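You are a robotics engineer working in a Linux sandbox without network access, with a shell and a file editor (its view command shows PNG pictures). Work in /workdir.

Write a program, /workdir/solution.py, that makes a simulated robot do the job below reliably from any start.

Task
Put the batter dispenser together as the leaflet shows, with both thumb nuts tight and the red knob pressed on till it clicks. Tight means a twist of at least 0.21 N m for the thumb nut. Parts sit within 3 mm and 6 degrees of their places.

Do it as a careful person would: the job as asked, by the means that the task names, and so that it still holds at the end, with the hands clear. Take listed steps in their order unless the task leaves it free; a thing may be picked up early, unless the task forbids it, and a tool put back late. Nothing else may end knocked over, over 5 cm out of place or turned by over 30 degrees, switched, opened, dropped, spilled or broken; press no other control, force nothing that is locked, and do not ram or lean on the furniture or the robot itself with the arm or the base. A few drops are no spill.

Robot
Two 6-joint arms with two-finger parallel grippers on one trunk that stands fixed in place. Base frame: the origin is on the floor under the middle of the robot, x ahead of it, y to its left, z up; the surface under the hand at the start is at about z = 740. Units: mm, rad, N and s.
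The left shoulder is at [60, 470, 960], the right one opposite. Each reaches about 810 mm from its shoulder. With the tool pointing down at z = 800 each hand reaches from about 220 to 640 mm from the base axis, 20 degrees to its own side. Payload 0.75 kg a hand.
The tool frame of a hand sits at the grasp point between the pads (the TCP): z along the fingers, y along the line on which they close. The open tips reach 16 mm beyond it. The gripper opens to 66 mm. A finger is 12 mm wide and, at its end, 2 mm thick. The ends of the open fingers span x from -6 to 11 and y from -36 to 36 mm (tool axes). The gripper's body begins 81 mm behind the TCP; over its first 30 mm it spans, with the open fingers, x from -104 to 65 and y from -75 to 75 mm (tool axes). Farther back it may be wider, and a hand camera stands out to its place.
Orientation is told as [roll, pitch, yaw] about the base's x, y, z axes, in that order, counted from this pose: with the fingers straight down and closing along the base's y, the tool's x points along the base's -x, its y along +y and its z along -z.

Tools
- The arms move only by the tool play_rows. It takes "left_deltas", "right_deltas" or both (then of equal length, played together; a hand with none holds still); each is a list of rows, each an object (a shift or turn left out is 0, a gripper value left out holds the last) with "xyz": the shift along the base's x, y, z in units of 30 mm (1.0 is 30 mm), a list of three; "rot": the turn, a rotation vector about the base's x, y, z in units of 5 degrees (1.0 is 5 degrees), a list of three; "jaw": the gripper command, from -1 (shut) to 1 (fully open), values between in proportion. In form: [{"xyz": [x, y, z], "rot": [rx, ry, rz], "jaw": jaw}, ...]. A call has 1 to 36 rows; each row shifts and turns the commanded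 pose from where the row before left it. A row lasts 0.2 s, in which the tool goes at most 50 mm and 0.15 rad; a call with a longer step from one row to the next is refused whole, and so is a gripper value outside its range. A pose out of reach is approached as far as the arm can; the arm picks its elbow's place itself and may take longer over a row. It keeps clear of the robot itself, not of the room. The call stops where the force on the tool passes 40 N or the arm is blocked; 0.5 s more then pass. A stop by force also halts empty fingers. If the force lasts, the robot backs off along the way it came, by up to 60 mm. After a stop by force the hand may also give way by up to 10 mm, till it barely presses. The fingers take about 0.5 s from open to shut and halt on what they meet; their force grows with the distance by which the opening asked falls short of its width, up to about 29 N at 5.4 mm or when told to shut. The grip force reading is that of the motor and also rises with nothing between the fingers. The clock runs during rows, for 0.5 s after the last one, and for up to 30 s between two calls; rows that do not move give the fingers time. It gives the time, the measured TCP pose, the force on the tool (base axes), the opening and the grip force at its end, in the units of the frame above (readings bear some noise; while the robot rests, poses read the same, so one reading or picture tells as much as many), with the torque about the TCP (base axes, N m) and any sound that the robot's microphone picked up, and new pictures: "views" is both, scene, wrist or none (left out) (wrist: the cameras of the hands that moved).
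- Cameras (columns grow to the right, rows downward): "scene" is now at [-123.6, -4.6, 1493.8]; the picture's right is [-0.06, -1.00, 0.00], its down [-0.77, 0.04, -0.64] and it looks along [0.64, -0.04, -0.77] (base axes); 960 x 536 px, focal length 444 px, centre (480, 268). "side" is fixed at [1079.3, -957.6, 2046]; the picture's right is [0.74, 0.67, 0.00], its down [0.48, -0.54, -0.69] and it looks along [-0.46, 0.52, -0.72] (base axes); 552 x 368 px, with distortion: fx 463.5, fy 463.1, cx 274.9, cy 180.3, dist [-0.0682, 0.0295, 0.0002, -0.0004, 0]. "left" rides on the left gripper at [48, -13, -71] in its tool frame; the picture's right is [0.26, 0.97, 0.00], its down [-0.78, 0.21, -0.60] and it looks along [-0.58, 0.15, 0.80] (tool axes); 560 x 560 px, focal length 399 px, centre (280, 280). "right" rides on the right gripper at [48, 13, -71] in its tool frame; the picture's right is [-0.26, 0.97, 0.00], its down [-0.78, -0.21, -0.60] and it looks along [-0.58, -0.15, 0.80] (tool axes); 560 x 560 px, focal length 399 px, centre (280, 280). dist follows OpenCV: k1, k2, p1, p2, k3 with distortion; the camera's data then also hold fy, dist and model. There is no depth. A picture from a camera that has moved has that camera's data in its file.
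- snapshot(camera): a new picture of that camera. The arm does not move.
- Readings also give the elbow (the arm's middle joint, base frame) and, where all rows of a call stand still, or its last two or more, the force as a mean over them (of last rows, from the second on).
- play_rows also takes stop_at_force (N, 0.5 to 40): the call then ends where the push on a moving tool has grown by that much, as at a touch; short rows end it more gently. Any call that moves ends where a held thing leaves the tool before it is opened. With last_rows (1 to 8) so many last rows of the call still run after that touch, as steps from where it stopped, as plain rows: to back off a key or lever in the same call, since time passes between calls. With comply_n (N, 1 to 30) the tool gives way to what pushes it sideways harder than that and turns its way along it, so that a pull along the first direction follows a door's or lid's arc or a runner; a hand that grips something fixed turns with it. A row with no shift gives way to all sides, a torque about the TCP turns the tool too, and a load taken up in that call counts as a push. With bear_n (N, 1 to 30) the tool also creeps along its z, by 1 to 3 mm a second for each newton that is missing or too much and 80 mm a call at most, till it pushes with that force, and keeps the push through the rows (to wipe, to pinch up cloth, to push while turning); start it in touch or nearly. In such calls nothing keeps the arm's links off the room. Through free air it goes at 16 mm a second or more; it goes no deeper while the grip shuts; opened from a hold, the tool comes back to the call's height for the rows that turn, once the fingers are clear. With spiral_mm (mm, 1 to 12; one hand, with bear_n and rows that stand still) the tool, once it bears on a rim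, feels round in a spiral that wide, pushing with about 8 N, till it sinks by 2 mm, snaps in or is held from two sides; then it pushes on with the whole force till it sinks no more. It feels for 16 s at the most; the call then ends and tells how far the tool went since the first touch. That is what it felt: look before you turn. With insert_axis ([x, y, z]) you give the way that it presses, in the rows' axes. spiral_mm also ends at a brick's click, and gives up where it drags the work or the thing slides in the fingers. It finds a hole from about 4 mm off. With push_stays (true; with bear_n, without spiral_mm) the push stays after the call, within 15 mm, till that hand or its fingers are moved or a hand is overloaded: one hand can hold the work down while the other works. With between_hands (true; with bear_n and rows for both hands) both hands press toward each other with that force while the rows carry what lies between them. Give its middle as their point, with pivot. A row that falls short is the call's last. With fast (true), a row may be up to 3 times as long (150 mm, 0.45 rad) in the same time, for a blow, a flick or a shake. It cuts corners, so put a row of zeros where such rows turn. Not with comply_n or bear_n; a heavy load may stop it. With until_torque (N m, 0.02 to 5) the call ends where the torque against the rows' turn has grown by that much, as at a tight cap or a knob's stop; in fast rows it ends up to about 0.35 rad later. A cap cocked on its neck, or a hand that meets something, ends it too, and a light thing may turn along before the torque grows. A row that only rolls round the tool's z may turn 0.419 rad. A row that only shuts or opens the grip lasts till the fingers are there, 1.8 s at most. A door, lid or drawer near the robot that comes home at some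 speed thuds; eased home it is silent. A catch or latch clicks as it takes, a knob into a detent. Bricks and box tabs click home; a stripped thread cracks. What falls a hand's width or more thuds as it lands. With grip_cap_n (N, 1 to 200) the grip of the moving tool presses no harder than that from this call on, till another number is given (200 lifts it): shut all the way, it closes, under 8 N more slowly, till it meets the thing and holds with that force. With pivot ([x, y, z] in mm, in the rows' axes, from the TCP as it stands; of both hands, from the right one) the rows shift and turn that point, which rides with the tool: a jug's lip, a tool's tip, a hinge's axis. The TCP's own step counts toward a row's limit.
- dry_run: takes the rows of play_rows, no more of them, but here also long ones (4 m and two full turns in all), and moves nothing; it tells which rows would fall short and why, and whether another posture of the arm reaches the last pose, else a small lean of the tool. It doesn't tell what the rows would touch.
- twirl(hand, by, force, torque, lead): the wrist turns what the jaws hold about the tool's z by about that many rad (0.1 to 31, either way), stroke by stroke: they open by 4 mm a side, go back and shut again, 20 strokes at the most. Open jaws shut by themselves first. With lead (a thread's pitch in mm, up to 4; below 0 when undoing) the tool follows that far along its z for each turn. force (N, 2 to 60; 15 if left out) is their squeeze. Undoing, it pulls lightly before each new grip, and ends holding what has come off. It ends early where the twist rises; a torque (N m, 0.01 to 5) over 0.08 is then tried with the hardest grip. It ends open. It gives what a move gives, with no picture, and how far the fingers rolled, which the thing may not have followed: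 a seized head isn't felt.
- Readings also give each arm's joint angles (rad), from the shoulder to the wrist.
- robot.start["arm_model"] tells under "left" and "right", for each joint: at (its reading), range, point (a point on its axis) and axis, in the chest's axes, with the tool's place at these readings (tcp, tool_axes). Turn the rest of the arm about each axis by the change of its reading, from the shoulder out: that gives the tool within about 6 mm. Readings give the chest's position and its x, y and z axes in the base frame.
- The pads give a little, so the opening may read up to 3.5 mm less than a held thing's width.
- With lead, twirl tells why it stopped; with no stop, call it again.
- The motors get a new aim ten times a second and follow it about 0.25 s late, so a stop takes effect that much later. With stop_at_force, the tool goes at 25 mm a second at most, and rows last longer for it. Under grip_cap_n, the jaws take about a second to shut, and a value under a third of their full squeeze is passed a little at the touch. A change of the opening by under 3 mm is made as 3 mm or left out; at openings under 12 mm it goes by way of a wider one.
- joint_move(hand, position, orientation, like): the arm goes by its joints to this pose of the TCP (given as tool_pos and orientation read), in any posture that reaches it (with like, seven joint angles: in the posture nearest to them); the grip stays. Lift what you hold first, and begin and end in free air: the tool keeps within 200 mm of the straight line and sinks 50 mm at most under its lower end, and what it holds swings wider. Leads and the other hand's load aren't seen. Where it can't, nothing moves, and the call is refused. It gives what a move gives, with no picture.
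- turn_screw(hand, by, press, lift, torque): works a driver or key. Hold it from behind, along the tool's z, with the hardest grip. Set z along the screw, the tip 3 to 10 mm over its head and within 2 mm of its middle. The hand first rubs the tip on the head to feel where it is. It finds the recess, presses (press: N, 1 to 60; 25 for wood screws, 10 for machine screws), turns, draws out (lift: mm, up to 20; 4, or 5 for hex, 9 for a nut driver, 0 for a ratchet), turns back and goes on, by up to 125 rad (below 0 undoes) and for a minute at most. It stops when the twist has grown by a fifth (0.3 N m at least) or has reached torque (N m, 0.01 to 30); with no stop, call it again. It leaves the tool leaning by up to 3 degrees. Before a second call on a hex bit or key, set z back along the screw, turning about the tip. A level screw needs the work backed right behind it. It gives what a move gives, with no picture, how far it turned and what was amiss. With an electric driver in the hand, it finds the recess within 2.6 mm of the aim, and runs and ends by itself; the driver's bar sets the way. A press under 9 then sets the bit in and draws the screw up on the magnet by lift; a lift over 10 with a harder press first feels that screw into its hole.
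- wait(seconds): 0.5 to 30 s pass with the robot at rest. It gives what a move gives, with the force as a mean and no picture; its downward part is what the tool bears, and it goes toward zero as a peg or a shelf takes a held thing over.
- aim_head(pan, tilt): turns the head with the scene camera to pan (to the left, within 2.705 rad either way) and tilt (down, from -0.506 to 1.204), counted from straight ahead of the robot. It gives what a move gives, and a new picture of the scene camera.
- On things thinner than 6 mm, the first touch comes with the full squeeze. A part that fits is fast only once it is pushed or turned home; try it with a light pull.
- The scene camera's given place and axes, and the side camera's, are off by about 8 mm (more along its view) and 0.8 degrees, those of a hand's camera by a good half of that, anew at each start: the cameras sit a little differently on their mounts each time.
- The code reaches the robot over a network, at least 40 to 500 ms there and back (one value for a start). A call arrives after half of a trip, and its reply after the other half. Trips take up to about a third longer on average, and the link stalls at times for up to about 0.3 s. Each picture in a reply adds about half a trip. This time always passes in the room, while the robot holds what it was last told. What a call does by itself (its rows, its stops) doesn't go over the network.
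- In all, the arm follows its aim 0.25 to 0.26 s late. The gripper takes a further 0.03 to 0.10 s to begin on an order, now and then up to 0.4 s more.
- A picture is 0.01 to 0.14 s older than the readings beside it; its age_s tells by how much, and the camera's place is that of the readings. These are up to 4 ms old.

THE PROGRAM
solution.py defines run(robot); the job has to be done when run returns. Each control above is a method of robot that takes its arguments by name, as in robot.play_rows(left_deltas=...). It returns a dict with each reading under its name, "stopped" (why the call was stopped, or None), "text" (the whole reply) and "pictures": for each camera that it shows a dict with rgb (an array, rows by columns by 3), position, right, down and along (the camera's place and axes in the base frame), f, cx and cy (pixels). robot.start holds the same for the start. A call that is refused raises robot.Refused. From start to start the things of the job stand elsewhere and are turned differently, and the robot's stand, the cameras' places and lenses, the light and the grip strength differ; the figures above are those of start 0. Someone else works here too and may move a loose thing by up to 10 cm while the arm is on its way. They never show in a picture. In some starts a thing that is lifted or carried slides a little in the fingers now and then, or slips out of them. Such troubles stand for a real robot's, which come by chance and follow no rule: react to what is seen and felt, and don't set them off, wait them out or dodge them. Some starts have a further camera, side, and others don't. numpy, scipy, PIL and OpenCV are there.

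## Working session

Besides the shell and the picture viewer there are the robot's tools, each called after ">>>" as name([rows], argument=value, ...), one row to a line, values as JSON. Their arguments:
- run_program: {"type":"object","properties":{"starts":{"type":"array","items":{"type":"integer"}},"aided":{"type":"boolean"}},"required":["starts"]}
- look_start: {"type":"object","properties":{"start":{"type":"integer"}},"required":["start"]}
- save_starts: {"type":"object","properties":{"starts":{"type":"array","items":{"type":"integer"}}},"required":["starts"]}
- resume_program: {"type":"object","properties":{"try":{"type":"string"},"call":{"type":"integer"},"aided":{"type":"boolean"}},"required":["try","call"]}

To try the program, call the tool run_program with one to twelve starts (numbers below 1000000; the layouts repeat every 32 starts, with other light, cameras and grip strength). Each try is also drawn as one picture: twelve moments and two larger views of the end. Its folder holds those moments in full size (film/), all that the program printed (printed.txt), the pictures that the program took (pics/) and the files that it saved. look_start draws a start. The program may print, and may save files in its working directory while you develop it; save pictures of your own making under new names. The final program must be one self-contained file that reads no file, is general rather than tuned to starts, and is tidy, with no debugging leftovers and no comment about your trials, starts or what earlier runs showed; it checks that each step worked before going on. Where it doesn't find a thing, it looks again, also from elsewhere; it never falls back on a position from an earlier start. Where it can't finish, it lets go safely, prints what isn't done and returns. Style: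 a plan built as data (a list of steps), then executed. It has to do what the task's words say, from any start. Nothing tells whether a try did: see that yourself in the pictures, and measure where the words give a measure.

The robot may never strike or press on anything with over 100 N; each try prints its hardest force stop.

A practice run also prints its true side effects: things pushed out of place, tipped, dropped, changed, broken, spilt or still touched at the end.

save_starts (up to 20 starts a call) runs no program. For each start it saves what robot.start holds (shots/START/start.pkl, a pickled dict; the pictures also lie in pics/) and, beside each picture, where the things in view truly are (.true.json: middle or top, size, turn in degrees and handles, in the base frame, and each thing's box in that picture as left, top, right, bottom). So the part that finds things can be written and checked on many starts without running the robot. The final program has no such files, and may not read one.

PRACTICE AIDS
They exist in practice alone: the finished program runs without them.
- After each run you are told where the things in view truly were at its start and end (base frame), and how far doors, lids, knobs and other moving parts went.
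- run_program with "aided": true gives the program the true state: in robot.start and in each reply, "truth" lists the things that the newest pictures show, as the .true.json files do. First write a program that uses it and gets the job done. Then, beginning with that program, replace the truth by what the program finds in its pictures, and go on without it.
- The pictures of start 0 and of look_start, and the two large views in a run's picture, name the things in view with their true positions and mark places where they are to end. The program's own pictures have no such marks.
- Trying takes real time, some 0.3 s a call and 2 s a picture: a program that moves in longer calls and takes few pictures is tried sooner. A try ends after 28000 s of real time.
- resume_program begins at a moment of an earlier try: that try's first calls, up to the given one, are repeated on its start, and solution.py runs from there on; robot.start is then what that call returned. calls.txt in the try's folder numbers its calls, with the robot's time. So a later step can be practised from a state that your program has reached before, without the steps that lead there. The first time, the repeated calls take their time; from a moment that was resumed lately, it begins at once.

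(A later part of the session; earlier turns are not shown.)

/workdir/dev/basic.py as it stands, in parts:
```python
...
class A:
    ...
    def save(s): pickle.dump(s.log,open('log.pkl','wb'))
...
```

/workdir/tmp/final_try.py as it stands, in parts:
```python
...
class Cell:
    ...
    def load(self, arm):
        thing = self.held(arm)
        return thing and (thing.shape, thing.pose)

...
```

>>> run_program(starts=[200,201,202,203,204,205,207,208,209,211,212,215], aided=false)

```text
start 200: the program ran to its end; ended at 2540 s after 829 calls; force stops 0; side effects: none; picture: runs/037_start200/film.png
truly, at the start (base frame, mm): dispenser base middle [432.0, -74.0, 759.0], turned -96.0 degrees; drip catcher middle [266.0, 174.0, 759.0], turned -156.0 degrees; square post middle [530.0, -245.0, 829.0], turned -90.0 degrees; square post middle [530.0, -320.0, 829.0], turned -90.0 degrees; batter funnel middle [505.0, 135.0, 800.0], turned -90.0 degrees; valve rod middle [435.0, -320.0, 815.0], turned -90.0 degrees; coil spring middle [532.0, -63.0, 755.0], turned -129.0 degrees; portion ring middle [254.0, -52.0, 749.0], turned 41.0 degrees; bridge bar middle [310.0, -75.0, 754.0], turned -90.0 degrees; thumb nut middle [336.0, 63.0, 756.0], turned 4.0 degrees; thumb nut middle [345.0, 176.0, 756.0], turned 51.0 degrees; lift knob middle [247.0, -314.0, 751.0], turned 173.0 degrees; number ball middle [315.0, 315.0, 762.0], turned -90.0 degrees; number ball middle [370.0, 342.0, 762.0], turned -90.0 degrees; number ball middle [315.0, 370.0, 762.0], turned -90.0 degrees; upper globe half middle [510.0, 355.0, 785.0], turned -90.0 degrees
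truly, at the end (base frame, mm): dispenser base middle [432.0, -74.0, 759.0], turned -96.0 degrees; drip catcher middle [432.0, -75.0, 767.0], turned -28.0 degrees; square post middle [440.0, 3.0, 835.0], turned -6.0 degrees; square post middle [424.0, -152.0, 835.0], turned -8.0 degrees; batter funnel middle [432.0, -74.0, 846.0], turned -95.0 degrees; valve rod middle [432.0, -74.0, 863.0], turned -66.0 degrees; coil spring middle [432.0, -73.0, 883.0], turned 102.0 degrees; portion ring middle [431.0, -73.0, 877.0], turned -41.0 degrees; bridge bar middle [432.0, -74.0, 903.0], turned -96.0 degrees; thumb nut middle [424.0, -152.0, 915.0], turned 29.0 degrees; thumb nut middle [440.0, 3.0, 915.0], turned -66.0 degrees; lift knob middle [432.0, -74.0, 930.0], turned 62.0 degrees; number ball middle [315.0, 425.0, 762.0], turned -90.0 degrees; number ball middle [315.0, 370.0, 762.0], turned -90.0 degrees; number ball middle [370.0, 397.0, 762.0], turned -90.0 degrees; number ball middle [315.0, 315.0, 762.0], turned -90.0 degrees
The dispenser is put together.

start 201: the program ran to its end; ended at 2729 s after 937 calls; force stops 0; side effects: none; picture: runs/037_start201/film.png
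truly, at the start (base frame, mm): dispenser base middle [499.0, -45.0, 759.0], turned -171.0 degrees; drip catcher middle [316.0, 274.0, 758.0], turned 77.0 degrees; square post middle [580.0, -195.0, 829.0], turned -90.0 degrees; square post middle [580.0, -270.0, 829.0], turned -90.0 degrees; batter funnel middle [555.0, 185.0, 800.0], turned -90.0 degrees; valve rod middle [485.0, -270.0, 815.0], turned -90.0 degrees; coil spring middle [565.0, -324.0, 755.0], turned -81.0 degrees; portion ring middle [403.0, -220.0, 757.0], turned 123.0 degrees; bridge bar middle [351.0, -22.0, 754.0], turned -92.0 degrees; thumb nut middle [390.0, 150.0, 756.0], turned 175.0 degrees; thumb nut middle [284.0, 15.0, 748.0], turned 127.0 degrees; lift knob middle [310.0, -150.0, 755.0], turned 152.0 degrees; number ball middle [365.0, 365.0, 762.0], turned -90.0 degrees
truly, at the end (base frame, mm): dispenser base middle [499.0, -45.0, 759.0], turned -171.0 degrees; drip catcher middle [500.0, -46.0, 767.0], turned -123.0 degrees; square post middle [423.0, -58.0, 835.0], turned -82.0 degrees; batter funnel middle [500.0, -45.0, 846.0], turned -171.0 degrees; valve rod middle [500.0, -45.0, 863.0], turned -53.0 degrees; portion ring middle [500.0, -45.0, 877.0], turned 70.0 degrees; bridge bar middle [500.0, -45.0, 903.0], turned -171.0 degrees; thumb nut middle [576.0, -33.0, 915.0], turned 61.0 degrees; thumb nut middle [423.0, -58.0, 915.0], turned 10.0 degrees; lift knob middle [500.0, -45.0, 930.0], turned 29.0 degrees; number ball middle [365.0, 420.0, 762.0], turned -90.0 degrees; number ball middle [365.0, 365.0, 762.0], turned -90.0 degrees; number ball middle [365.0, 475.0, 762.0], turned -90.0 degrees; number ball middle [420.0, 393.0, 762.0], turned -90.0 degrees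; number ball middle [420.0, 448.0, 762.0], turned -90.0 degrees; upper globe half middle [560.0, 405.0, 785.0], turned -90.0 degrees
The dispenser is put together.

start 202: the program ran to its end; ended at 2901 s after 968 calls; force stops 0; side effects: none; picture: runs/037_start202/film.png
truly, at the start (base frame, mm): dispenser base middle [495.0, -89.0, 759.0], turned 170.0 degrees; drip catcher middle [416.0, 255.0, 753.0], turned -8.0 degrees; square post middle [580.0, -245.0, 829.0], turned -90.0 degrees; square post middle [580.0, -320.0, 829.0], turned -90.0 degrees; batter funnel middle [506.0, 141.0, 800.0], turned 171.0 degrees; valve rod middle [485.0, -320.0, 815.0], turned -90.0 degrees; coil spring middle [311.0, -278.0, 755.0], turned -154.0 degrees; portion ring middle [663.0, -344.0, 749.0], turned -26.0 degrees; bridge bar middle [355.0, -73.0, 754.0], turned -94.0 degrees; thumb nut middle [474.0, 34.0, 748.0], turned -130.0 degrees; thumb nut middle [332.0, 66.0, 756.0], turned -146.0 degrees; lift knob middle [436.0, -256.0, 759.0], turned 20.0 degrees; number ball middle [365.0, 315.0, 762.0], turned -90.0 degrees; number ball middle [420.0, 342.0, 762.0], turned -90.0 degrees; upper globe half middle [560.0, 355.0, 785.0], turned -90.0 degrees; batter dispenser leaflet middle [741.0, -75.0, 873.0], turned -90.0 degrees
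truly, at the end (base frame, mm): dispenser base middle [494.0, -91.0, 759.0], turned 165.0 degrees; drip catcher middle [494.0, -91.0, 767.0], turned 21.0 degrees; square post middle [419.0, -70.0, 835.0], turned 75.0 degrees; square post middle [569.0, -111.0, 836.0], turned -16.0 degrees; batter funnel middle [494.0, -90.0, 846.0], turned 165.0 degrees; valve rod middle [494.0, -90.0, 863.0], turned -57.0 degrees; coil spring middle [494.0, -89.0, 883.0], turned 67.0 degrees; portion ring middle [496.0, -89.0, 877.0], turned -2.0 degrees; bridge bar middle [494.0, -91.0, 903.0], turned 165.0 degrees; thumb nut middle [419.0, -70.0, 915.0], turned 146.0 degrees; thumb nut middle [569.0, -110.0, 915.0], turned 76.0 degrees; lift knob middle [494.0, -90.0, 930.0], turned 33.0 degrees; hand wheel middle [360.0, 580.0, 765.0], turned -90.0 degrees; upper globe half middle [560.0, 355.0, 785.0], turned -90.0 degrees; draw globe base middle [490.0, 580.0, 752.0], turned -90.0 degrees
Trying to stand the second post in its socket: the right arm does not reach.
Trying to tighten the second thumb nut: the fingers missed the nut.
The dispenser is put together.

start 203: the program ran to its end; ended at 2509 s after 869 calls; force stops 0; side effects: none; picture: runs/037_start203/film.png
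truly, at the start (base frame, mm): dispenser base middle [468.0, 25.0, 759.0], turned -84.0 degrees; drip catcher middle [397.0, 206.0, 761.0], turned -73.0 degrees; square post middle [530.0, -145.0, 829.0], turned -90.0 degrees; square post middle [530.0, -220.0, 829.0], turned -90.0 degrees; batter funnel middle [505.0, 235.0, 800.0], turned -90.0 degrees; valve rod middle [435.0, -220.0, 815.0], turned -90.0 degrees; coil spring middle [368.0, -131.0, 763.0], turned 68.0 degrees; portion ring middle [450.0, -277.0, 753.0], turned 144.0 degrees; bridge bar middle [336.0, 32.0, 751.0], turned -90.0 degrees; thumb nut middle [251.0, 67.0, 748.0], turned 6.0 degrees; thumb nut middle [288.0, 345.0, 748.0], turned -88.0 degrees; lift knob middle [272.0, -73.0, 751.0], turned -113.0 degrees; number ball middle [315.0, 415.0, 762.0], turned -90.0 degrees; number ball middle [370.0, 442.0, 762.0], turned -90.0 degrees; batter dispenser leaflet middle [693.0, 47.0, 873.0], turned -90.0 degrees; number ball middle [315.0, 470.0, 762.0], turned -90.0 degrees
truly, at the end (base frame, mm): dispenser base middle [468.0, 26.0, 759.0], turned -84.0 degrees; drip catcher middle [469.0, 24.0, 767.0], turned -158.0 degrees; square post middle [460.0, 103.0, 835.0], turned 4.0 degrees; square post middle [476.0, -52.0, 835.0], turned -86.0 degrees; batter funnel middle [468.0, 25.0, 846.0], turned -84.0 degrees; valve rod middle [468.0, 25.0, 863.0], turned 6.0 degrees; portion ring middle [470.0, 26.0, 877.0], turned -77.0 degrees; bridge bar middle [468.0, 25.0, 903.0], turned -84.0 degrees; thumb nut middle [476.0, -52.0, 915.0], turned -85.0 degrees; thumb nut middle [460.0, 103.0, 915.0], turned -69.0 degrees; lift knob middle [468.0, 25.0, 930.0], turned -77.0 degrees; number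 ball middle [315.0, 415.0, 762.0], turned -90.0 degrees; number ball middle [315.0, 470.0, 762.0], turned -90.0 degrees; number ball middle [370.0, 442.0, 762.0], turned -90.0 degrees; number ball middle [370.0, 497.0, 762.0], turned -90.0 degrees; number ball middle [315.0, 525.0, 762.0], turned -90.0 degrees
Trying to set the first thumb nut on: the nut is no longer where it was.
The dispenser is put together.

start 204: the program ran to its end; ended at 2791 s after 859 calls; force stops 0; side effects: none; picture: runs/037_start204/film.png
truly, at the start (base frame, mm): dispenser base middle [498.0, -37.0, 759.0], turned -88.0 degrees; drip catcher middle [309.0, 159.0, 758.0], turned -4.0 degrees; square post middle [580.0, -195.0, 829.0], turned -90.0 degrees; square post middle [580.0, -270.0, 829.0], turned -90.0 degrees; batter funnel middle [514.0, 240.0, 800.0], turned 1.0 degrees; valve rod middle [485.0, -270.0, 815.0], turned -90.0 degrees; coil spring middle [304.0, -114.0, 755.0], turned -52.0 degrees; portion ring middle [426.0, 111.0, 757.0], turned 17.0 degrees; bridge bar middle [365.0, -19.0, 754.0], turned -89.0 degrees; thumb nut middle [323.0, 299.0, 748.0], turned -62.0 degrees; thumb nut middle [597.0, -14.0, 748.0], turned -135.0 degrees; lift knob middle [384.0, -202.0, 759.0], turned 5.0 degrees; number ball middle [365.0, 365.0, 762.0], turned -90.0 degrees; number ball middle [420.0, 392.0, 762.0], turned -90.0 degrees; upper globe half middle [560.0, 405.0, 785.0], turned -90.0 degrees; batter dispenser leaflet middle [742.0, -36.0, 873.0], turned -91.0 degrees
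truly, at the end (base frame, mm): dispenser base middle [498.0, -37.0, 759.0], turned -88.0 degrees; drip catcher middle [498.0, -38.0, 767.0], turned 116.0 degrees; square post middle [495.0, 41.0, 835.0], turned 2.0 degrees; square post middle [501.0, -115.0, 835.0], turned -89.0 degrees; batter funnel middle [498.0, -38.0, 846.0], turned -88.0 degrees; valve rod middle [498.0, -38.0, 863.0], turned -102.0 degrees; coil spring middle [499.0, -38.0, 883.0], turned -4.0 degrees; portion ring middle [498.0, -37.0, 877.0], turned 20.0 degrees; bridge bar middle [498.0, -38.0, 903.0], turned -88.0 degrees; thumb nut middle [495.0, 41.0, 915.0], turned 116.0 degrees; thumb nut middle [501.0, -115.0, 915.0], turned 158.0 degrees; lift knob middle [498.0, -38.0, 930.0], turned -49.0 degrees; hand wheel middle [360.0, 630.0, 765.0], turned -90.0 degrees; upper globe half middle [560.0, 405.0, 785.0], turned -90.0 degrees; draw globe base middle [490.0, 630.0, 752.0], turned -90.0 degrees
Trying to set the red knob on the rod: the knob is no longer where it was.
The dispenser is put together.

start 205: the program ran to its end; ended at 2539 s after 871 calls; force stops 0; side effects: none; picture: runs/037_start205/film.png
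truly, at the start (base frame, mm): dispenser base middle [488.0, -24.0, 759.0], turned -90.0 degrees; drip catcher middle [414.0, 297.0, 753.0], turned -80.0 degrees; square post middle [580.0, -195.0, 829.0], turned -90.0 degrees; square post middle [580.0, -270.0, 829.0], turned -90.0 degrees; batter funnel middle [555.0, 185.0, 800.0], turned -90.0 degrees; valve rod middle [485.0, -270.0, 815.0], turned -90.0 degrees; coil spring middle [316.0, -291.0, 755.0], turned 160.0 degrees; portion ring middle [528.0, -208.0, 757.0], turned -36.0 degrees; bridge bar middle [364.0, -19.0, 754.0], turned -98.0 degrees; thumb nut middle [305.0, 300.0, 748.0], turned -140.0 degrees; thumb nut middle [372.0, 200.0, 756.0], turned 3.0 degrees; lift knob middle [691.0, -281.0, 751.0], turned 42.0 degrees; number ball middle [365.0, 365.0, 762.0], turned -90.0 degrees; number ball middle [420.0, 392.0, 762.0], turned -90.0 degrees; number ball middle [365.0, 420.0, 762.0], turned -90.0 degrees; number ball middle [420.0, 447.0, 762.0], turned -90.0 degrees
truly, at the end (base frame, mm): dispenser base middle [488.0, -24.0, 759.0], turned -90.0 degrees; drip catcher middle [488.0, -24.0, 767.0], turned 176.0 degrees; square post middle [488.0, 54.0, 835.0], turned 88.0 degrees; square post middle [488.0, -102.0, 835.0], turned -91.0 degrees; batter funnel middle [488.0, -24.0, 846.0], turned -90.0 degrees; valve rod middle [487.0, -24.0, 863.0], turned -45.0 degrees; coil spring middle [487.0, -25.0, 883.0], turned -143.0 degrees; portion ring middle [488.0, -25.0, 877.0], turned 26.0 degrees; bridge bar middle [488.0, -24.0, 903.0], turned -90.0 degrees; thumb nut middle [488.0, 54.0, 915.0], turned 67.0 degrees; thumb nut middle [488.0, -102.0, 915.0], turned -128.0 degrees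; lift knob middle [487.0, -24.0, 930.0], turned 55.0 degrees; number ball middle [365.0, 420.0, 762.0], turned -90.0 degrees; number ball middle [365.0, 365.0, 762.0], turned -90.0 degrees; number ball middle [365.0, 475.0, 762.0], turned -90.0 degrees; number ball middle [420.0, 392.0, 762.0], turned -90.0 degrees
Trying to put the red ring on the rod: the ring is no longer where it was.
The dispenser is put together.

start 207: the program ran to its end; ended at 2268 s after 798 calls; force stops 0; side effects: none; picture: runs/037_start207/film.png
truly, at the start (base frame, mm): dispenser base middle [461.0, 15.0, 759.0], turned 92.0 degrees; drip catcher middle [374.0, 321.0, 760.0], turned 70.0 degrees; square post middle [530.0, -145.0, 829.0], turned -90.0 degrees; square post middle [530.0, -220.0, 829.0], turned -90.0 degrees; batter funnel middle [505.0, 235.0, 800.0], turned -90.0 degrees; valve rod middle [435.0, -220.0, 815.0], turned -90.0 degrees; coil spring middle [497.0, -158.0, 763.0], turned 7.0 degrees; portion ring middle [294.0, -274.0, 754.0], turned 78.0 degrees; bridge bar middle [296.0, 32.0, 754.0], turned -87.0 degrees; thumb nut middle [413.0, 195.0, 756.0], turned -89.0 degrees; thumb nut middle [367.0, 80.0, 748.0], turned 36.0 degrees; lift knob middle [334.0, -221.0, 759.0], turned 6.0 degrees; number ball middle [370.0, 443.0, 762.0], turned -90.0 degrees; batter dispenser leaflet middle [691.0, 25.0, 873.0], turned -90.0 degrees
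truly, at the end (base frame, mm): dispenser base middle [461.0, 15.0, 759.0], turned 92.0 degrees; drip catcher middle [461.0, 13.0, 767.0], turned -47.0 degrees; square post middle [459.0, 93.0, 835.0], turned 1.0 degrees; square post middle [463.0, -63.0, 835.0], turned 0.0 degrees; batter funnel middle [460.0, 15.0, 846.0], turned -88.0 degrees; valve rod middle [460.0, 15.0, 863.0], turned -116.0 degrees; portion ring middle [460.0, 17.0, 877.0], turned -142.0 degrees; bridge bar middle [460.0, 15.0, 903.0], turned -88.0 degrees; thumb nut middle [458.0, 92.0, 915.0], turned -173.0 degrees; thumb nut middle [463.0, -63.0, 915.0], turned 36.0 degrees; lift knob middle [460.0, 15.0, 930.0], turned -85.0 degrees; number ball middle [370.0, 443.0, 762.0], turned -90.0 degrees; upper globe half middle [510.0, 455.0, 785.0], turned -90.0 degrees; hand wheel middle [310.0, 680.0, 765.0], turned -90.0 degrees; draw globe base middle [440.0, 680.0, 752.0], turned -90.0 degrees
The dispenser is put together.

start 208: the program ran to its end; ended at 2557 s after 923 calls; force stops 0; side effects: none; picture: runs/037_start208/film.png
truly, at the start (base frame, mm): dispenser base middle [522.0, -57.0, 759.0], turned -26.0 degrees; drip catcher middle [407.0, 85.0, 758.0], turned 4.0 degrees; square post middle [580.0, -195.0, 829.0], turned -90.0 degrees; square post middle [580.0, -270.0, 829.0], turned -90.0 degrees; batter funnel middle [555.0, 185.0, 800.0], turned -90.0 degrees; valve rod middle [485.0, -270.0, 815.0], turned -90.0 degrees; coil spring middle [389.0, -189.0, 763.0], turned 162.0 degrees; portion ring middle [329.0, -231.0, 757.0], turned 15.0 degrees; bridge bar middle [326.0, -27.0, 744.0], turned -91.0 degrees; thumb nut middle [319.0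, 285.0, 748.0], turned -13.0 degrees; thumb nut middle [310.0, 140.0, 748.0], turned 77.0 degrees; lift knob middle [445.0, -220.0, 759.0], turned 174.0 degrees; number ball middle [365.0, 365.0, 762.0], turned -90.0 degrees; number ball middle [420.0, 393.0, 762.0], turned -90.0 degrees; number ball middle [365.0, 420.0, 762.0], turned -90.0 degrees; batter dispenser leaflet middle [741.0, -25.0, 873.0], turned -90.0 degrees
truly, at the end (base frame, mm): dispenser base middle [522.0, -58.0, 759.0], turned -27.0 degrees; drip catcher middle [522.0, -58.0, 767.0], turned -3.0 degrees; square post middle [452.0, -22.0, 835.0], turned -28.0 degrees; square post middle [591.0, -93.0, 835.0], turned -28.0 degrees; batter funnel middle [522.0, -57.0, 846.0], turned -27.0 degrees; valve rod middle [522.0, -58.0, 863.0], turned -39.0 degrees; coil spring middle [523.0, -57.0, 883.0], turned -99.0 degrees; portion ring middle [524.0, -57.0, 877.0], turned -55.0 degrees; bridge bar middle [522.0, -58.0, 903.0], turned -27.0 degrees; thumb nut middle [453.0, -22.0, 915.0], turned -147.0 degrees; thumb nut middle [591.0, -93.0, 915.0], turned -15.0 degrees; lift knob middle [522.0, -57.0, 930.0], turned -119.0 degrees; number ball middle [365.0, 420.0, 762.0], turned -90.0 degrees; number ball middle [365.0, 365.0, 762.0], turned -90.0 degrees; number ball middle [365.0, 475.0, 762.0], turned -90.0 degrees; number ball middle [420.0, 393.0, 762.0], turned -90.0 degrees
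The dispenser is put together.

start 209: the program ran to its end; ended at 2644 s after 925 calls; force stops 0; side effects: none; picture: runs/037_start209/film.png
truly, at the start (base frame, mm): dispenser base middle [556.0, -38.0, 759.0], turned 90.0 degrees; drip catcher middle [437.0, 67.0, 753.0], turned 176.0 degrees; square post middle [580.0, -195.0, 829.0], turned -90.0 degrees; square post middle [580.0, -270.0, 829.0], turned -90.0 degrees; batter funnel middle [555.0, 185.0, 800.0], turned -90.0 degrees; valve rod middle [485.0, -270.0, 815.0], turned -90.0 degrees; coil spring middle [441.0, -77.0, 755.0], turned -81.0 degrees; portion ring middle [300.0, -335.0, 749.0], turned 174.0 degrees; bridge bar middle [358.0, -21.0, 754.0], turned -87.0 degrees; thumb nut middle [377.0, 298.0, 748.0], turned -98.0 degrees; thumb nut middle [304.0, -29.0, 748.0], turned 94.0 degrees; lift knob middle [417.0, -1.0, 751.0], turned -137.0 degrees; number ball middle [365.0, 365.0, 762.0], turned -90.0 degrees; number ball middle [420.0, 392.0, 762.0], turned -90.0 degrees; number ball middle [365.0, 420.0, 762.0], turned -90.0 degrees; number ball middle [420.0, 447.0, 762.0], turned -90.0 degrees
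truly, at the end (base frame, mm): dispenser base middle [556.0, -38.0, 759.0], turned 90.0 degrees; drip catcher middle [556.0, -37.0, 767.0], turned 162.0 degrees; square post middle [556.0, 40.0, 835.0], turned -1.0 degrees; square post middle [557.0, -116.0, 835.0], turned -90.0 degrees; batter funnel middle [556.0, -38.0, 846.0], turned -90.0 degrees; valve rod middle [556.0, -38.0, 863.0], turned 1.0 degrees; portion ring middle [557.0, -39.0, 877.0], turned 100.0 degrees; bridge bar middle [557.0, -39.0, 903.0], turned -90.0 degrees; thumb nut middle [556.0, 40.0, 915.0], turned -57.0 degrees; thumb nut middle [557.0, -116.0, 915.0], turned 27.0 degrees; lift knob middle [556.0, -38.0, 930.0], turned 178.0 degrees; number ball middle [365.0, 420.0, 762.0], turned -90.0 degrees; number ball middle [365.0, 365.0, 762.0], turned -90.0 degrees; number ball middle [365.0, 475.0, 762.0], turned -90.0 degrees; number ball middle [420.0, 392.0, 762.0], turned -90.0 degrees; number ball middle [420.0, 447.0, 762.0], turned -90.0 degrees
The dispenser is put together.

start 211: the program ran to its end; ended at 2459 s after 838 calls; force stops 0; side effects: none; picture: runs/037_start211/film.png
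truly, at the start (base frame, mm): dispenser base middle [432.0, -84.0, 759.0], turned -87.0 degrees; drip catcher middle [403.0, 224.0, 759.0], turned 2.0 degrees; square post middle [530.0, -245.0, 829.0], turned -90.0 degrees; square post middle [530.0, -320.0, 829.0], turned -90.0 degrees; batter funnel middle [505.0, 135.0, 800.0], turned -90.0 degrees; valve rod middle [435.0, -320.0, 815.0], turned -90.0 degrees; coil spring middle [544.0, 10.0, 755.0], turned 73.0 degrees; portion ring middle [266.0, -341.0, 754.0], turned 17.0 degrees; bridge bar middle [283.0, -79.0, 752.0], turned -83.0 degrees; thumb nut middle [279.0, 253.0, 748.0], turned 66.0 degrees; thumb nut middle [328.0, 137.0, 756.0], turned -60.0 degrees; lift knob middle [320.0, -271.0, 759.0], turned -6.0 degrees; number ball middle [315.0, 315.0, 762.0], turned -90.0 degrees; number ball middle [370.0, 342.0, 762.0], turned -90.0 degrees; upper globe half middle [510.0, 355.0, 785.0], turned -90.0 degrees; number ball middle [315.0, 370.0, 762.0], turned -90.0 degrees
truly, at the end (base frame, mm): dispenser base middle [432.0, -84.0, 759.0], turned -87.0 degrees; drip catcher middle [433.0, -84.0, 767.0], turned -117.0 degrees; square post middle [427.0, -6.0, 835.0], turned 2.0 degrees; square post middle [437.0, -162.0, 835.0], turned -88.0 degrees; batter funnel middle [432.0, -84.0, 846.0], turned -86.0 degrees; valve rod middle [433.0, -84.0, 863.0], turned -55.0 degrees; coil spring middle [432.0, -85.0, 883.0], turned 91.0 degrees; portion ring middle [432.0, -84.0, 877.0], turned 153.0 degrees; bridge bar middle [432.0, -84.0, 903.0], turned -86.0 degrees; thumb nut middle [427.0, -6.0, 915.0], turned 128.0 degrees; thumb nut middle [436.0, -162.0, 915.0], turned -115.0 degrees;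 lift knob middle [432.0, -84.0, 930.0], turned 0.0 degrees; number ball middle [315.0, 425.0, 762.0], turned -90.0 degrees; number ball middle [315.0, 370.0, 762.0], turned -90.0 degrees; number ball middle [370.0, 397.0, 762.0], turned -90.0 degrees; number ball middle [315.0, 315.0, 762.0], turned -90.0 degrees
The dispenser is put together.

start 212: the program ran to its end; ended at 2303 s after 809 calls; force stops 0; side effects: none; picture: runs/037_start212/film.png
truly, at the start (base frame, mm): dispenser base middle [496.0, -69.0, 759.0], turned -90.0 degrees; drip catcher middle [426.0, 257.0, 753.0], turned -87.0 degrees; square post middle [580.0, -245.0, 829.0], turned -90.0 degrees; square post middle [580.0, -320.0, 829.0], turned -90.0 degrees; batter funnel middle [555.0, 135.0, 800.0], turned -90.0 degrees; valve rod middle [485.0, -320.0, 815.0], turned -90.0 degrees; coil spring middle [460.0, -243.0, 763.0], turned -21.0 degrees; portion ring middle [407.0, -202.0, 757.0], turned 79.0 degrees; bridge bar middle [376.0, -73.0, 754.0], turned -74.0 degrees; thumb nut middle [459.0, 134.0, 756.0], turned 14.0 degrees; thumb nut middle [344.0, 253.0, 748.0], turned -175.0 degrees; lift knob middle [664.0, -370.0, 751.0], turned -60.0 degrees; number ball middle [365.0, 315.0, 762.0], turned -90.0 degrees
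truly, at the end (base frame, mm): dispenser base middle [496.0, -69.0, 759.0], turned -90.0 degrees; drip catcher middle [497.0, -69.0, 767.0], turned 152.0 degrees; square post middle [497.0, 9.0, 835.0], turned -2.0 degrees; square post middle [496.0, -147.0, 835.0], turned -92.0 degrees; batter funnel middle [496.0, -70.0, 846.0], turned -91.0 degrees; valve rod middle [496.0, -70.0, 863.0], turned -60.0 degrees; coil spring middle [495.0, -70.0, 883.0], turned 18.0 degrees; portion ring middle [494.0, -71.0, 877.0], turned 139.0 degrees; bridge bar middle [496.0, -70.0, 903.0], turned 90.0 degrees; thumb nut middle [496.0, -148.0, 915.0], turned -57.0 degrees; thumb nut middle [497.0, 9.0, 915.0], turned 69.0 degrees; lift knob middle [496.0, -70.0, 930.0], turned -30.0 degrees; number ball middle [365.0, 425.0, 762.0], turned -90.0 degrees; number ball middle [365.0, 370.0, 762.0], turned -90.0 degrees; number ball middle [365.0, 315.0, 762.0], turned -90.0 degrees; number ball middle [420.0, 397.0, 762.0], turned -90.0 degrees
The dispenser is put together.

start 215: the program ran to its end; ended at 2558 s after 850 calls; force stops 0; side effects: none; picture: runs/037_start215/film.png
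truly, at the start (base frame, mm): dispenser base middle [436.0, -134.0, 759.0], turned -71.0 degrees; drip catcher middle [388.0, 182.0, 758.0], turned 86.0 degrees; square post middle [530.0, -295.0, 829.0], turned -90.0 degrees; square post middle [530.0, -370.0, 829.0], turned -90.0 degrees; batter funnel middle [505.0, 85.0, 800.0], turned -90.0 degrees; valve rod middle [435.0, -370.0, 815.0], turned -90.0 degrees; coil spring middle [487.0, -287.0, 763.0], turned 170.0 degrees; portion ring middle [572.0, -403.0, 757.0], turned -159.0 degrees; bridge bar middle [303.0, -117.0, 754.0], turned -89.0 degrees; thumb nut middle [255.0, -9.0, 748.0], turned -96.0 degrees; thumb nut middle [355.0, 56.0, 756.0], turned -7.0 degrees; lift knob middle [401.0, -298.0, 759.0], turned -95.0 degrees; number ball middle [315.0, 265.0, 762.0], turned -90.0 degrees; number ball middle [315.0, 320.0, 762.0], turned -90.0 degrees; upper globe half middle [510.0, 305.0, 785.0], turned -90.0 degrees; batter dispenser leaflet middle [688.0, -136.0, 873.0], turned -90.0 degrees
truly, at the end (base frame, mm): dispenser base middle [435.0, -134.0, 759.0], turned -71.0 degrees; drip catcher middle [436.0, -134.0, 767.0], turned -30.0 degrees; square post middle [410.0, -60.0, 835.0], turned -73.0 degrees; square post middle [461.0, -208.0, 835.0], turned -73.0 degrees; batter funnel middle [435.0, -133.0, 846.0], turned -71.0 degrees; valve rod middle [436.0, -133.0, 863.0], turned -70.0 degrees; coil spring middle [436.0, -132.0, 883.0], turned 144.0 degrees; portion ring middle [435.0, -133.0, 877.0], turned -98.0 degrees; bridge bar middle [436.0, -134.0, 903.0], turned -71.0 degrees; thumb nut middle [461.0, -208.0, 915.0], turned -110.0 degrees; thumb nut middle [410.0, -60.0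, 915.0], turned -13.0 degrees; lift knob middle [436.0, -133.0, 930.0], turned -61.0 degrees; number ball middle [315.0, 375.0, 762.0], turned -90.0 degrees; number ball middle [315.0, 320.0, 762.0], turned -90.0 degrees; hand wheel middle [310.0, 530.0, 765.0], turned -90.0 degrees; number ball middle [315.0, 265.0, 762.0], turned -90.0 degrees
The dispenser is put together.
```

```bash
cd /workdir; ls runs/037_start202 runs/037_start202/film; head -5 runs/037_start202/calls.txt; grep -c . runs/037_start202/calls.txt; cp solution.py tmp/solution_037.py; cp -r src tmp/src_037
```

```text
runs/037_start202:
calls.txt
film
film.png
pics
printed.txt
solution.py

runs/037_start202/film:
00_0s.png
01_54s.png
02_119s.png
03_237s.png
04_422s.png
05_667s.png
06_1028s.png
07_1272s.png
08_1573s.png
09_1942s.png
10_2393s.png
11_2901s.png
1 2.9 s play_rows
2 7.3 s play_rows
3 7.5 s snapshot
4 12.4 s play_rows
5 12.7 s snapshot
968
```

View /workdir/runs/037_start202/film.png

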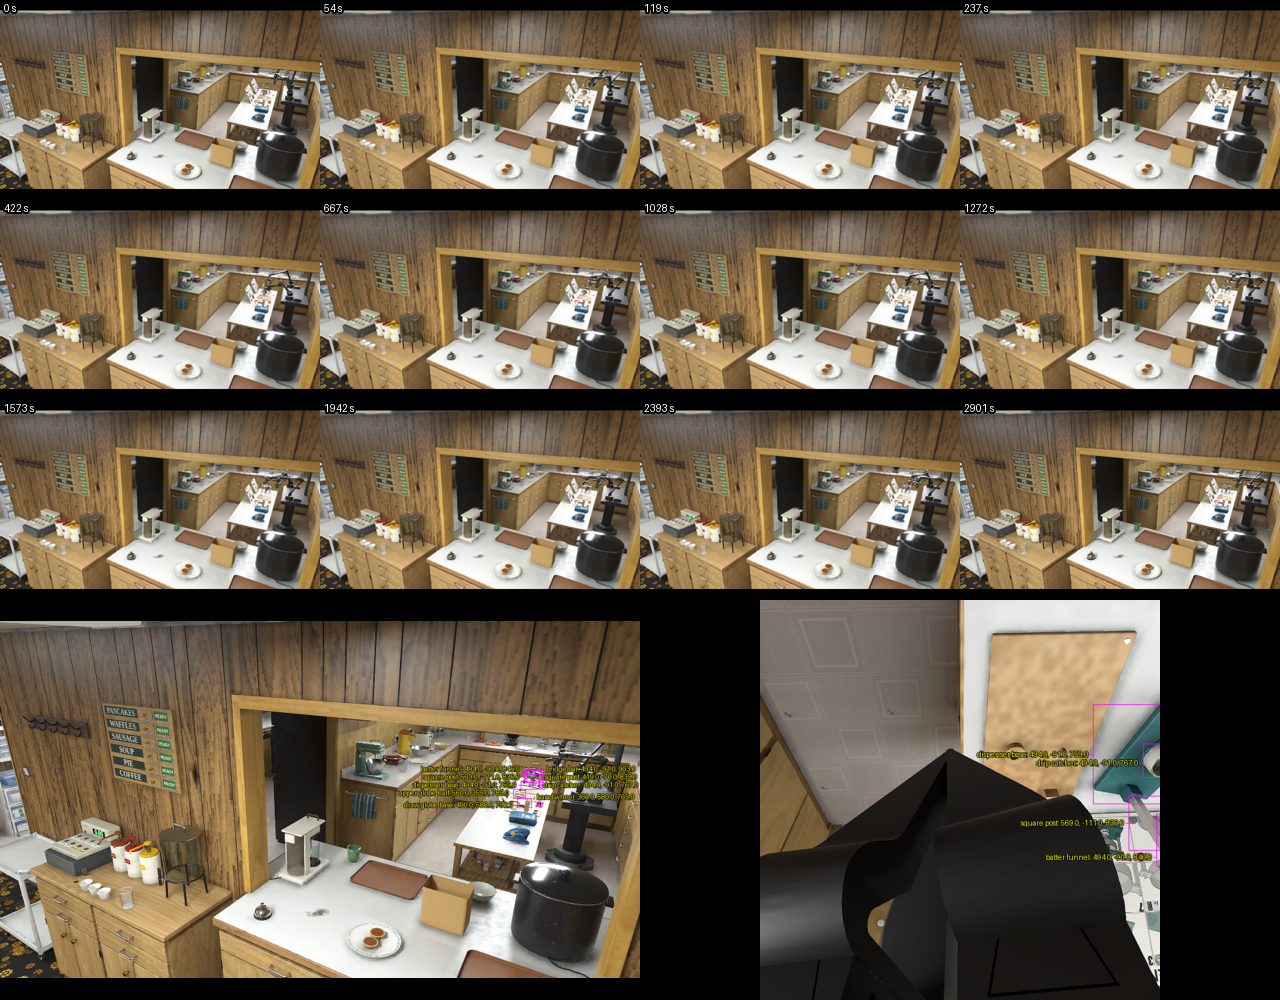

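```bash
cd /workdir; ls runs/037_start202/pics | tail -6; python3 - <<'E'
import glob,os
from PIL import Image,ImageDraw
runs=sorted(glob.glob('runs/037_*'))
M=Image.new('RGB',(4*400,3*400))
for i,r in enumerate(runs):
    ps=sorted([p for p in glob.glob(r+'/pics/*') if p.endswith(('.png','.jpg'))],key=os.path.getmtime)
    ps=sorted(ps,key=lambda p:int(os.path.basename(p).split('_')[0]))
    im=Image.open(ps[-1]).convert('RGB').resize((400,400)); ImageDraw.Draw(im).text((4,4),r[-3:]+' '+os.path.basename(ps[-1]),fill=(255,255,0))
    M.paste(im,(i%4*400,i//4*400))
M.save('tmp/m.png')
E
grep -v "play_rows$\|snapshot$" runs/037_start202/calls.txt | head -20
```

```text
993_right.json
993_right.png
997_right.json
997_right.png
999_left.json
999_left.png
```

View /workdir/tmp/m.png

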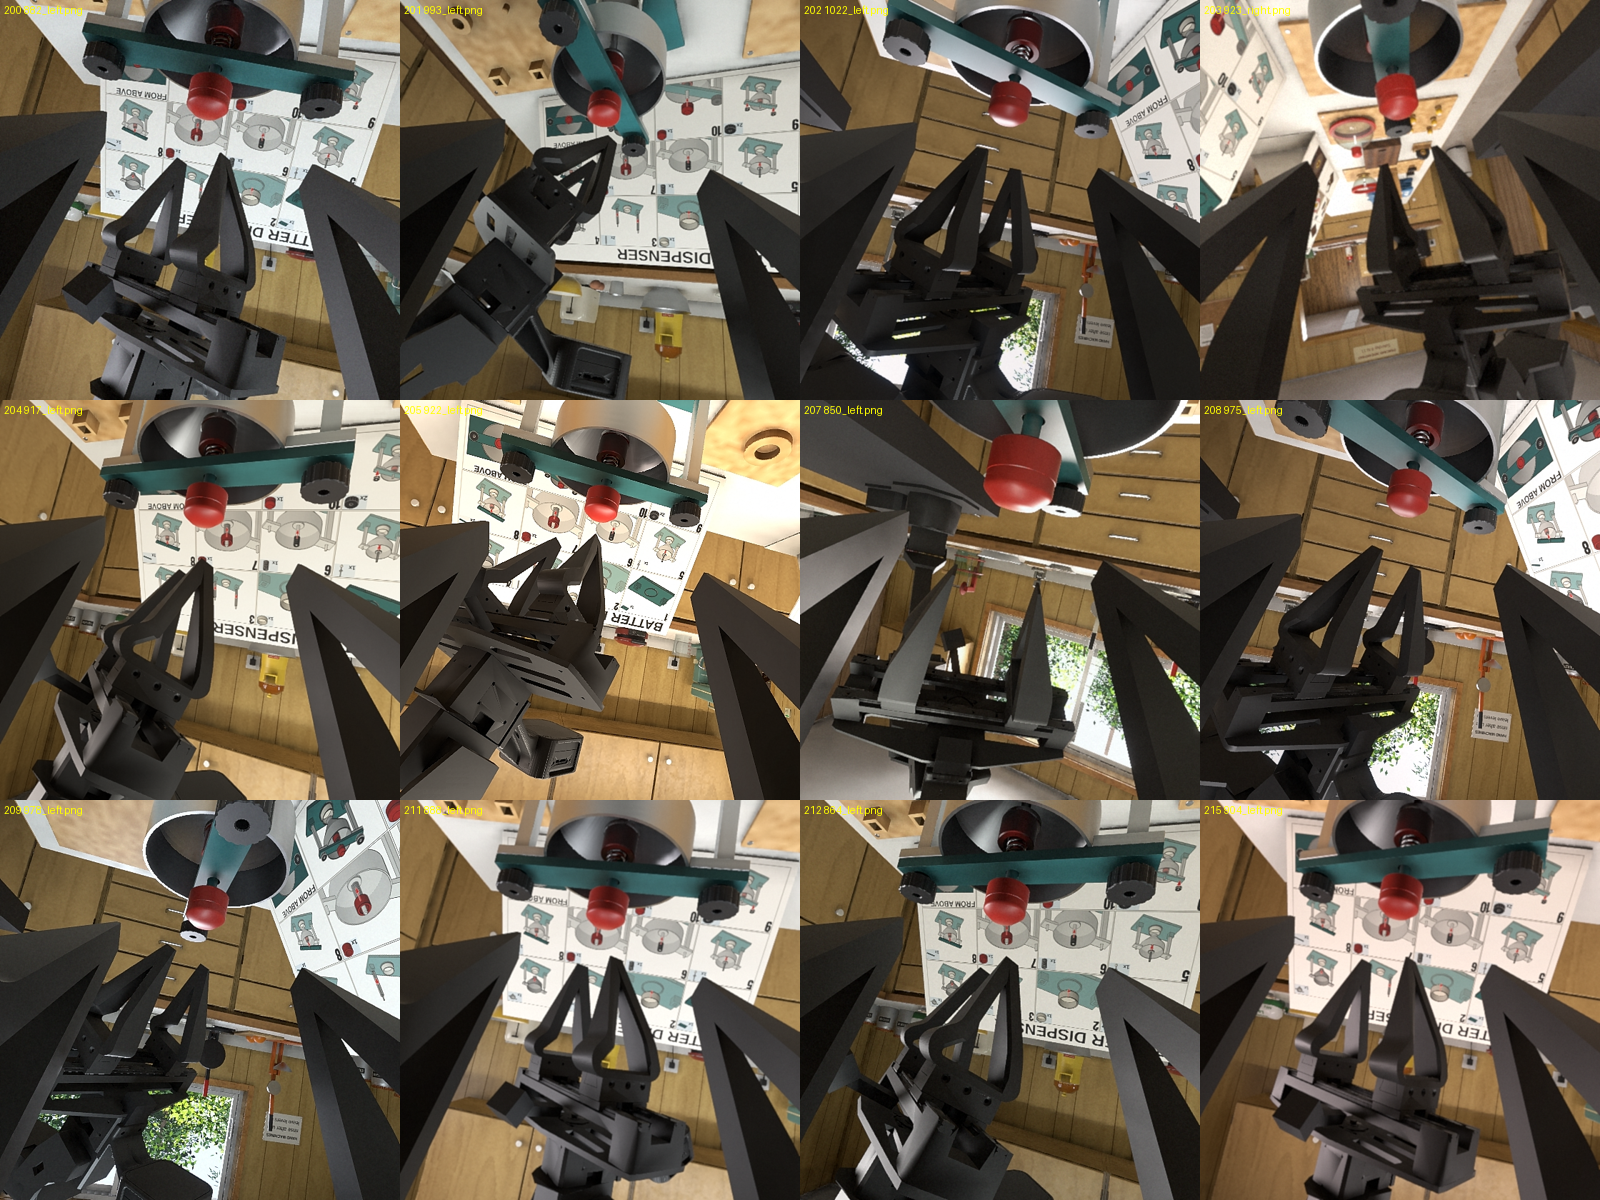

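```bash
cd /workdir; cat src/25_parts.py; grep -h "stroke" runs/036_*/notes.txt | awk '{print $5}' | sort -n | uniq -c; grep "stroke" runs/036_*/notes.txt | head -50
```

```text
# ---------------------------------------------------------------- the kit

RACK = (310, -25, 750)  # where the bar is kept
SPAN = 78.0  # from the base's middle to a post
STUDS, ROD_SEAT = [(SPAN, 0, 177), (-SPAN, 0, 177)], (0, 0, 56)  # in the base's frame
NUT_TIGHT = 166.8  # the height in that frame of a nut that lies on the bar
ROD_TIP, KNOB_TOP = (0, 0, 134), (0, 0, 147)  # in the rod's frame
SPRING_TOP, STUD_FOOT = (0, 0, 29.5), 137  # in the frames of the spring and of a post


def base_shape():
    shape = Shape("teal").box(0, 0, 0, 14, 94.4, 54.2, foot=False).lathe([(31, 14), (31, 18.2), (27.6, 18.2), (27.6, 14)], hidden=(0, 3))
    for x in (-SPAN, SPAN):
        shape.box(x, 0, 14, 37.8, 11, 11).loop(x, 0, 37.8, 6.25, 6.25)
    return shape


def funnel_shape():
    shape = Shape().lathe([(11.5, 0), (11.5, 10), (55.3, 67.8), (55.3, 105), (53, 105), (53, 68), (13.1, 13.7), (7.9, 13.7)])
    for x in (-SPAN, SPAN):
        shape.box(x * 73.5 / SPAN, 0, 97, 105, 19.5, 12.75).circle(x, 0, 105, 3.85)
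    return shape


def bar_shape():
    shape = Shape("teal").box(0, 0, 0, 8, 93, 13)
    for x, radius in [(-SPAN, 3.6), (0, 4.85), (SPAN, 3.6)]:
        shape.circle(x, 0, 8, radius)
    return shape


def workplace_shape():
    shape = Shape().box(424.7, -232.2, 740, 748, 149.3, 82.1, foot=False).box(424.7, 182, 740, 748, 149.3, 82, foot=False)
    for y in (-195, -270):
        shape.box(530, y, 748, 767.3, 11.3, 11.3)
    return shape.lathe([(15.8, 748), (15.8, 759.3)], 435, -270)


def ground(spots):
    """The height of the table, or of a board on it, at these places."""
    x, y = spots[..., 0], spots[..., 1]
    return TABLE * (x > 226) + 8.0 * ((abs(x - 424.7) < 149.3) & ((abs(y + 232.2) < 82.1) | (abs(y - 182) < 82)))


def leaflet_points(front, right):
    """The leaflets' slanting plane, whose foot is at x = `front`, from y = `right` on to the left."""
    height, y = grid(np.arange(0, 272, 7), np.arange(right, 900, 8)).T
    prop = grid(np.arange(0, 160, 7), [right], np.arange(0, 272, 7))
    return np.vstack([np.c_[0.58 * height, y, height], prop[prop[:, 0] > 0.58 * prop[:, 2]]]) + [front, 0, TABLE]


def unseen_points():
    """What the arms keep clear of until they have seen where things stand."""
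    return np.vstack([grid(np.arange(200, 760, 12), np.arange(-500, 700, 12), [TABLE + 175]), leaflet_points(530, -600)])


def fixture_points(leaflet_edge):
    """The workplace, the leaflets behind it and the neighbouring kit, as points to keep clear of."""
    more = Shape().lathe([(27.3, 748), (27.3, 760.5), (12, 760.5)], 505, 185).lathe([(4, 748), (4, 760)], 435, -195)
    more.box(310, -65, 740, 750, 26, 5).box(310, 15, 740, 750, 26, 5).box(310, -25, 740, 746, 5, 40)
    more.box(425, 430, 740, 748, 150, 85).box(342, 420, 748, 770, 36, 64).lathe([(55, 748), (55, 823), (0, 823)], 510, 405)
    beyond = grid(np.arange(260, 600, 12), np.arange(540, 900, 12), [790])
    return np.vstack([WORKPLACE.skin, more.skin, beyond, leaflet_points(587, leaflet_edge)])


PLUG = [(0, 0), (4.8, 1.2), (8.6, 4.4), (10.5, 9), (10.7, 15), (9, 19.5), (4, 26.3)]
BASE, FUNNEL, BAR, WORKPLACE = base_shape(), funnel_shape(), bar_shape(), workplace_shape()
LEAFLET, LEAFLET_POSE = Shape().box(153, 0, -3, 0, 153, 210, foot=False), frame([591.5, 0, TABLE], turn([0, -59.9, 0]))
CUP = Shape().lathe([(0, 0.4), (26, 0.4), (26, 25.7), (23.1, 25.7), (23.1, 4.5), (0, 4.5)])
POST = Shape().box(0, 0, 0, 137, 5.95, 5.95).lathe([(2.9, 137), (2.9, 161.8), (2, 163), (0, 163)], hidden=(1,))
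ROD = Shape().lathe(PLUG + [(4, 68.5), (13.7, 68.5), (13.7, 72.3), (4, 72.3), (4, 132.5), (2.5, 134), (0, 134)], hidden=(7,))
SPRING = Shape().lathe([(6.9, 0.5), (6.9, 29.5), (5.3, 29.5)], hidden=(0,)).circle(0, 0, 1.7, 6.9)
RING = Shape("red").lathe([(8.3, 0.3), (13.3, 0.3), (13.3, 17.7), (8.3, 17.7), (8.3, 0.3)], hidden=(4,))
NUT = Shape("dark").lathe([(3.3, 0), (7, 0), (7, 5.8), (13.7, 5.8), (13.7, 17), (3.3, 17), (3.3, 0)], hidden=(6,))
KNOB = Shape("red").lathe([(4, 0.3), (14.8, 0.3), (14.8, 16.6), (14.2, 18.2), (12.4, 19.9), (8.7, 21.9), (4, 22.8), (0, 23)])
     16 0.0
     10 10.0
      8 20.0
      6 30.0
      4 40.0
runs/036_start121/notes.txt:[519] stroke left 9 0.0
runs/036_start121/notes.txt:[591] stroke left 9 0.0
runs/036_start121/notes.txt:[701] stroke right 9 10.0
runs/036_start121/notes.txt:[777] stroke right 9 10.0
runs/036_start142/notes.txt:[488] stroke left 9 30.0
runs/036_start142/notes.txt:[565] stroke left 9 30.0
runs/036_start142/notes.txt:[711] stroke left 9 20.0
runs/036_start142/notes.txt:[777] stroke left 9 20.0
runs/036_start33/notes.txt:[459] stroke left 9 10.0
runs/036_start33/notes.txt:[532] stroke left 9 10.0
runs/036_start33/notes.txt:[637] stroke right 9 0.0
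runs/036_start33/notes.txt:[712] stroke right 9 0.0
runs/036_start54/notes.txt:[431] stroke left 9 0.0
runs/036_start54/notes.txt:[496] stroke left 9 0.0
runs/036_start54/notes.txt:[601] stroke right 9 10.0
runs/036_start54/notes.txt:[677] stroke right 9 10.0
runs/036_start62/notes.txt:[419] stroke right 8 40.0
runs/036_start62/notes.txt:[508] stroke right 8 40.0
runs/036_start62/notes.txt:[638] stroke right 9 0.0
runs/036_start62/notes.txt:[707] stroke right 9 0.0
runs/036_start64/notes.txt:[494] stroke left 9 20.0
runs/036_start64/notes.txt:[564] stroke left 9 20.0
runs/036_start64/notes.txt:[677] stroke right 9 30.0
runs/036_start64/notes.txt:[748] stroke right 9 30.0
runs/036_start67/notes.txt:[404] stroke left 9 20.0
runs/036_start67/notes.txt:[475] stroke left 9 20.0
runs/036_start67/notes.txt:[578] stroke right 9 30.0
runs/036_start67/notes.txt:[646] stroke right 9 30.0
runs/036_start82/notes.txt:[401] stroke left 9 0.0
runs/036_start82/notes.txt:[465] stroke left 9 0.0
runs/036_start82/notes.txt:[566] stroke right 9 10.0
runs/036_start82/notes.txt:[639] stroke right 9 10.0
runs/036_start87/notes.txt:[436] stroke right 9 0.0
runs/036_start87/notes.txt:[503] stroke right 9 0.0
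runs/036_start87/notes.txt:[608] stroke right 9 0.0
runs/036_start87/notes.txt:[679] stroke right 9 0.0
runs/036_start90/notes.txt:[445] stroke left 9 20.0
runs/036_start90/notes.txt:[520] stroke left 9 10.0
runs/036_start90/notes.txt:[638] stroke right 9 0.0
runs/036_start90/notes.txt:[710] stroke right 9 0.0
runs/036_start91/notes.txt:[423] stroke right 4 40.0
runs/036_start91/notes.txt:[586] stroke right 4 40.0
runs/036_start91/notes.txt:[765] stroke right 9 20.0
runs/036_start91/notes.txt:[832] stroke right 9 10.0
```

```bash
cd /workdir; cat > tmp/endtruth.py <<'E'
import pickle,glob,sys,numpy as np
np.set_printoptions(suppress=True,precision=1,linewidth=200)
for r in sorted(glob.glob(sys.argv[1])):
    try: L=pickle.load(open(r+'/log.pkl','rb'))
    except Exception as e: continue
    last={}
    for i,d in enumerate(L):
        for t in d.get('truth') or []: last[t['name']]=(i,t)
    if 'portion ring' not in last: continue
    b=np.array(last['dispenser base'][1]['centre'][:2])
    print(r[-8:],len(L),*[f"{n.split()[-1]} {np.array(last[n][1]['centre'])-[*b,0]} t{last[n][1]['tilt']}" for n in ('valve rod','coil spring','portion ring','drip catcher') if n in last])
E
python3 tmp/endtruth.py 'runs/03[56]_*'
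```

```text
start110 449 rod [ -1.   0. 863.] t0 spring [ -1.   0. 883.] t0 ring [ -2.   0. 877.] t0 catcher [  1.  -1. 767.] t0
_start48 825 rod [  1.  -1. 863.] t0 spring [  0.   0. 883.] t0 ring [ -1.   0. 877.] t0 catcher [  0.   1. 767.] t0
_start49 900 rod [ -1.   0. 863.] t0 spring [ -1.   0. 883.] t0 ring [  0.   1. 877.] t0 catcher [  1.   0. 767.] t0
_start50 463 rod [ 20. -20. 864.] t27 spring [-14.  13. 831.] t37 ring [ 239. -279.  749.] t0 catcher [  1.   0. 767.] t0
_start52 969 rod [  0.  -1. 863.] t0 spring [  0.   0. 883.] t0 ring [ -1.   1. 877.] t0 catcher [  1.   1. 767.] t0
_start53 795 rod [  0.  -1. 863.] t0 spring [  1.   0. 883.] t0 ring [  1.   1. 877.] t0 catcher [  0.  -1. 767.] t0
_start55 863 rod [  0.   1. 863.] t0 spring [  0.   1. 883.] t0 ring [ -1.   1. 877.] t0 catcher [ -1.   0. 767.] t0
_start56 943 rod [  0.   0. 863.] t0 spring [ -1.   0. 883.] t0 ring [ -2.   0. 877.] t0 catcher [  1.   0. 767.] t0
_start58 592 rod [ -41. -243.  815.] t0 spring [-108. -223.  763.] t0 ring [-94. 139. 757.] t0 catcher [  1.  -1. 767.] t0
_start59 938 rod [ -1.   0. 863.] t0 spring [ -1.   0. 883.] t0 ring [  0.   0. 877.] t0 catcher [  0.   0. 767.] t0
_start60 800 rod [ -1.   0. 863.] t0 spring [ -2.  -1. 883.] t0 ring [ -3.  -1. 877.] t0 catcher [  1.   2. 767.] t0
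_start63 789 rod [ -1.   0. 863.] t0 spring [ -1.   0. 883.] t0 ring [  0.  -1. 877.] t0 catcher [  0.  -1. 767.] t0
start121 900 rod [  0.  -1. 863.] t0 spring [  1.  -2. 883.] t180 ring [  1.  -2. 877.] t0 catcher [  1.  -1. 767.] t0
start142 905 rod [ -1.   0. 863.] t0 spring [ -1.  -1. 883.] t0 ring [ -2.  -1. 877.] t0 catcher [  1.  -1. 767.] t0
_start33 834 rod [  0.   0. 863.] t0 spring [  0.   0. 883.] t0 ring [ -1.   1. 877.] t0 catcher [  1.  -2. 767.] t0
_start44 305 rod [  0.  -2. 863.] t0 spring [-194.  -77.  755.] t0 ring [-72. 148. 757.] t0 catcher [  1.  -1. 767.] t0
_start54 805 rod [  1.   1. 863.] t0 spring [  2.   1. 883.] t0 ring [  2.   2. 877.] t0 catcher [  1.  -1. 767.] t0
_start62 821 rod [ -1.  -1. 863.] t0 spring [ -2.   0. 883.] t0 ring [ -2.   1. 877.] t0 catcher [  1.   1. 767.] t0
_start64 902 rod [  1.   0. 863.] t0 spring [  1.  -1. 883.] t180 ring [  0.  -2. 877.] t0 catcher [  1.  -2. 767.] t0
_start67 788 rod [  1.   0. 863.] t0 spring [  1.   0. 883.] t0 ring [  0.   0. 877.] t0 catcher [  1.  -1. 767.] t0
_start82 769 rod [ -1.   1. 863.] t0 spring [ -1.   0. 883.] t0 ring [ -3.   0. 877.] t0 catcher [  0.   0. 767.] t0
_start87 792 rod [  2.   1. 863.] t0 spring [  1.   1. 883.] t0 ring [  1.   2. 877.] t0 catcher [  0.   0. 767.] t0
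_start90 839 rod [  1.   0. 863.] t0 spring [  1.   1. 883.] t0 ring [  2.   2. 877.] t0 catcher [  0.  -1. 767.] t0
_start91 960 rod [ -1.   0. 863.] t0 spring [ -1.   0. 883.] t0 ring [ -1.  -1. 877.] t0 catcher [ -1.  -1. 767.] t0
```

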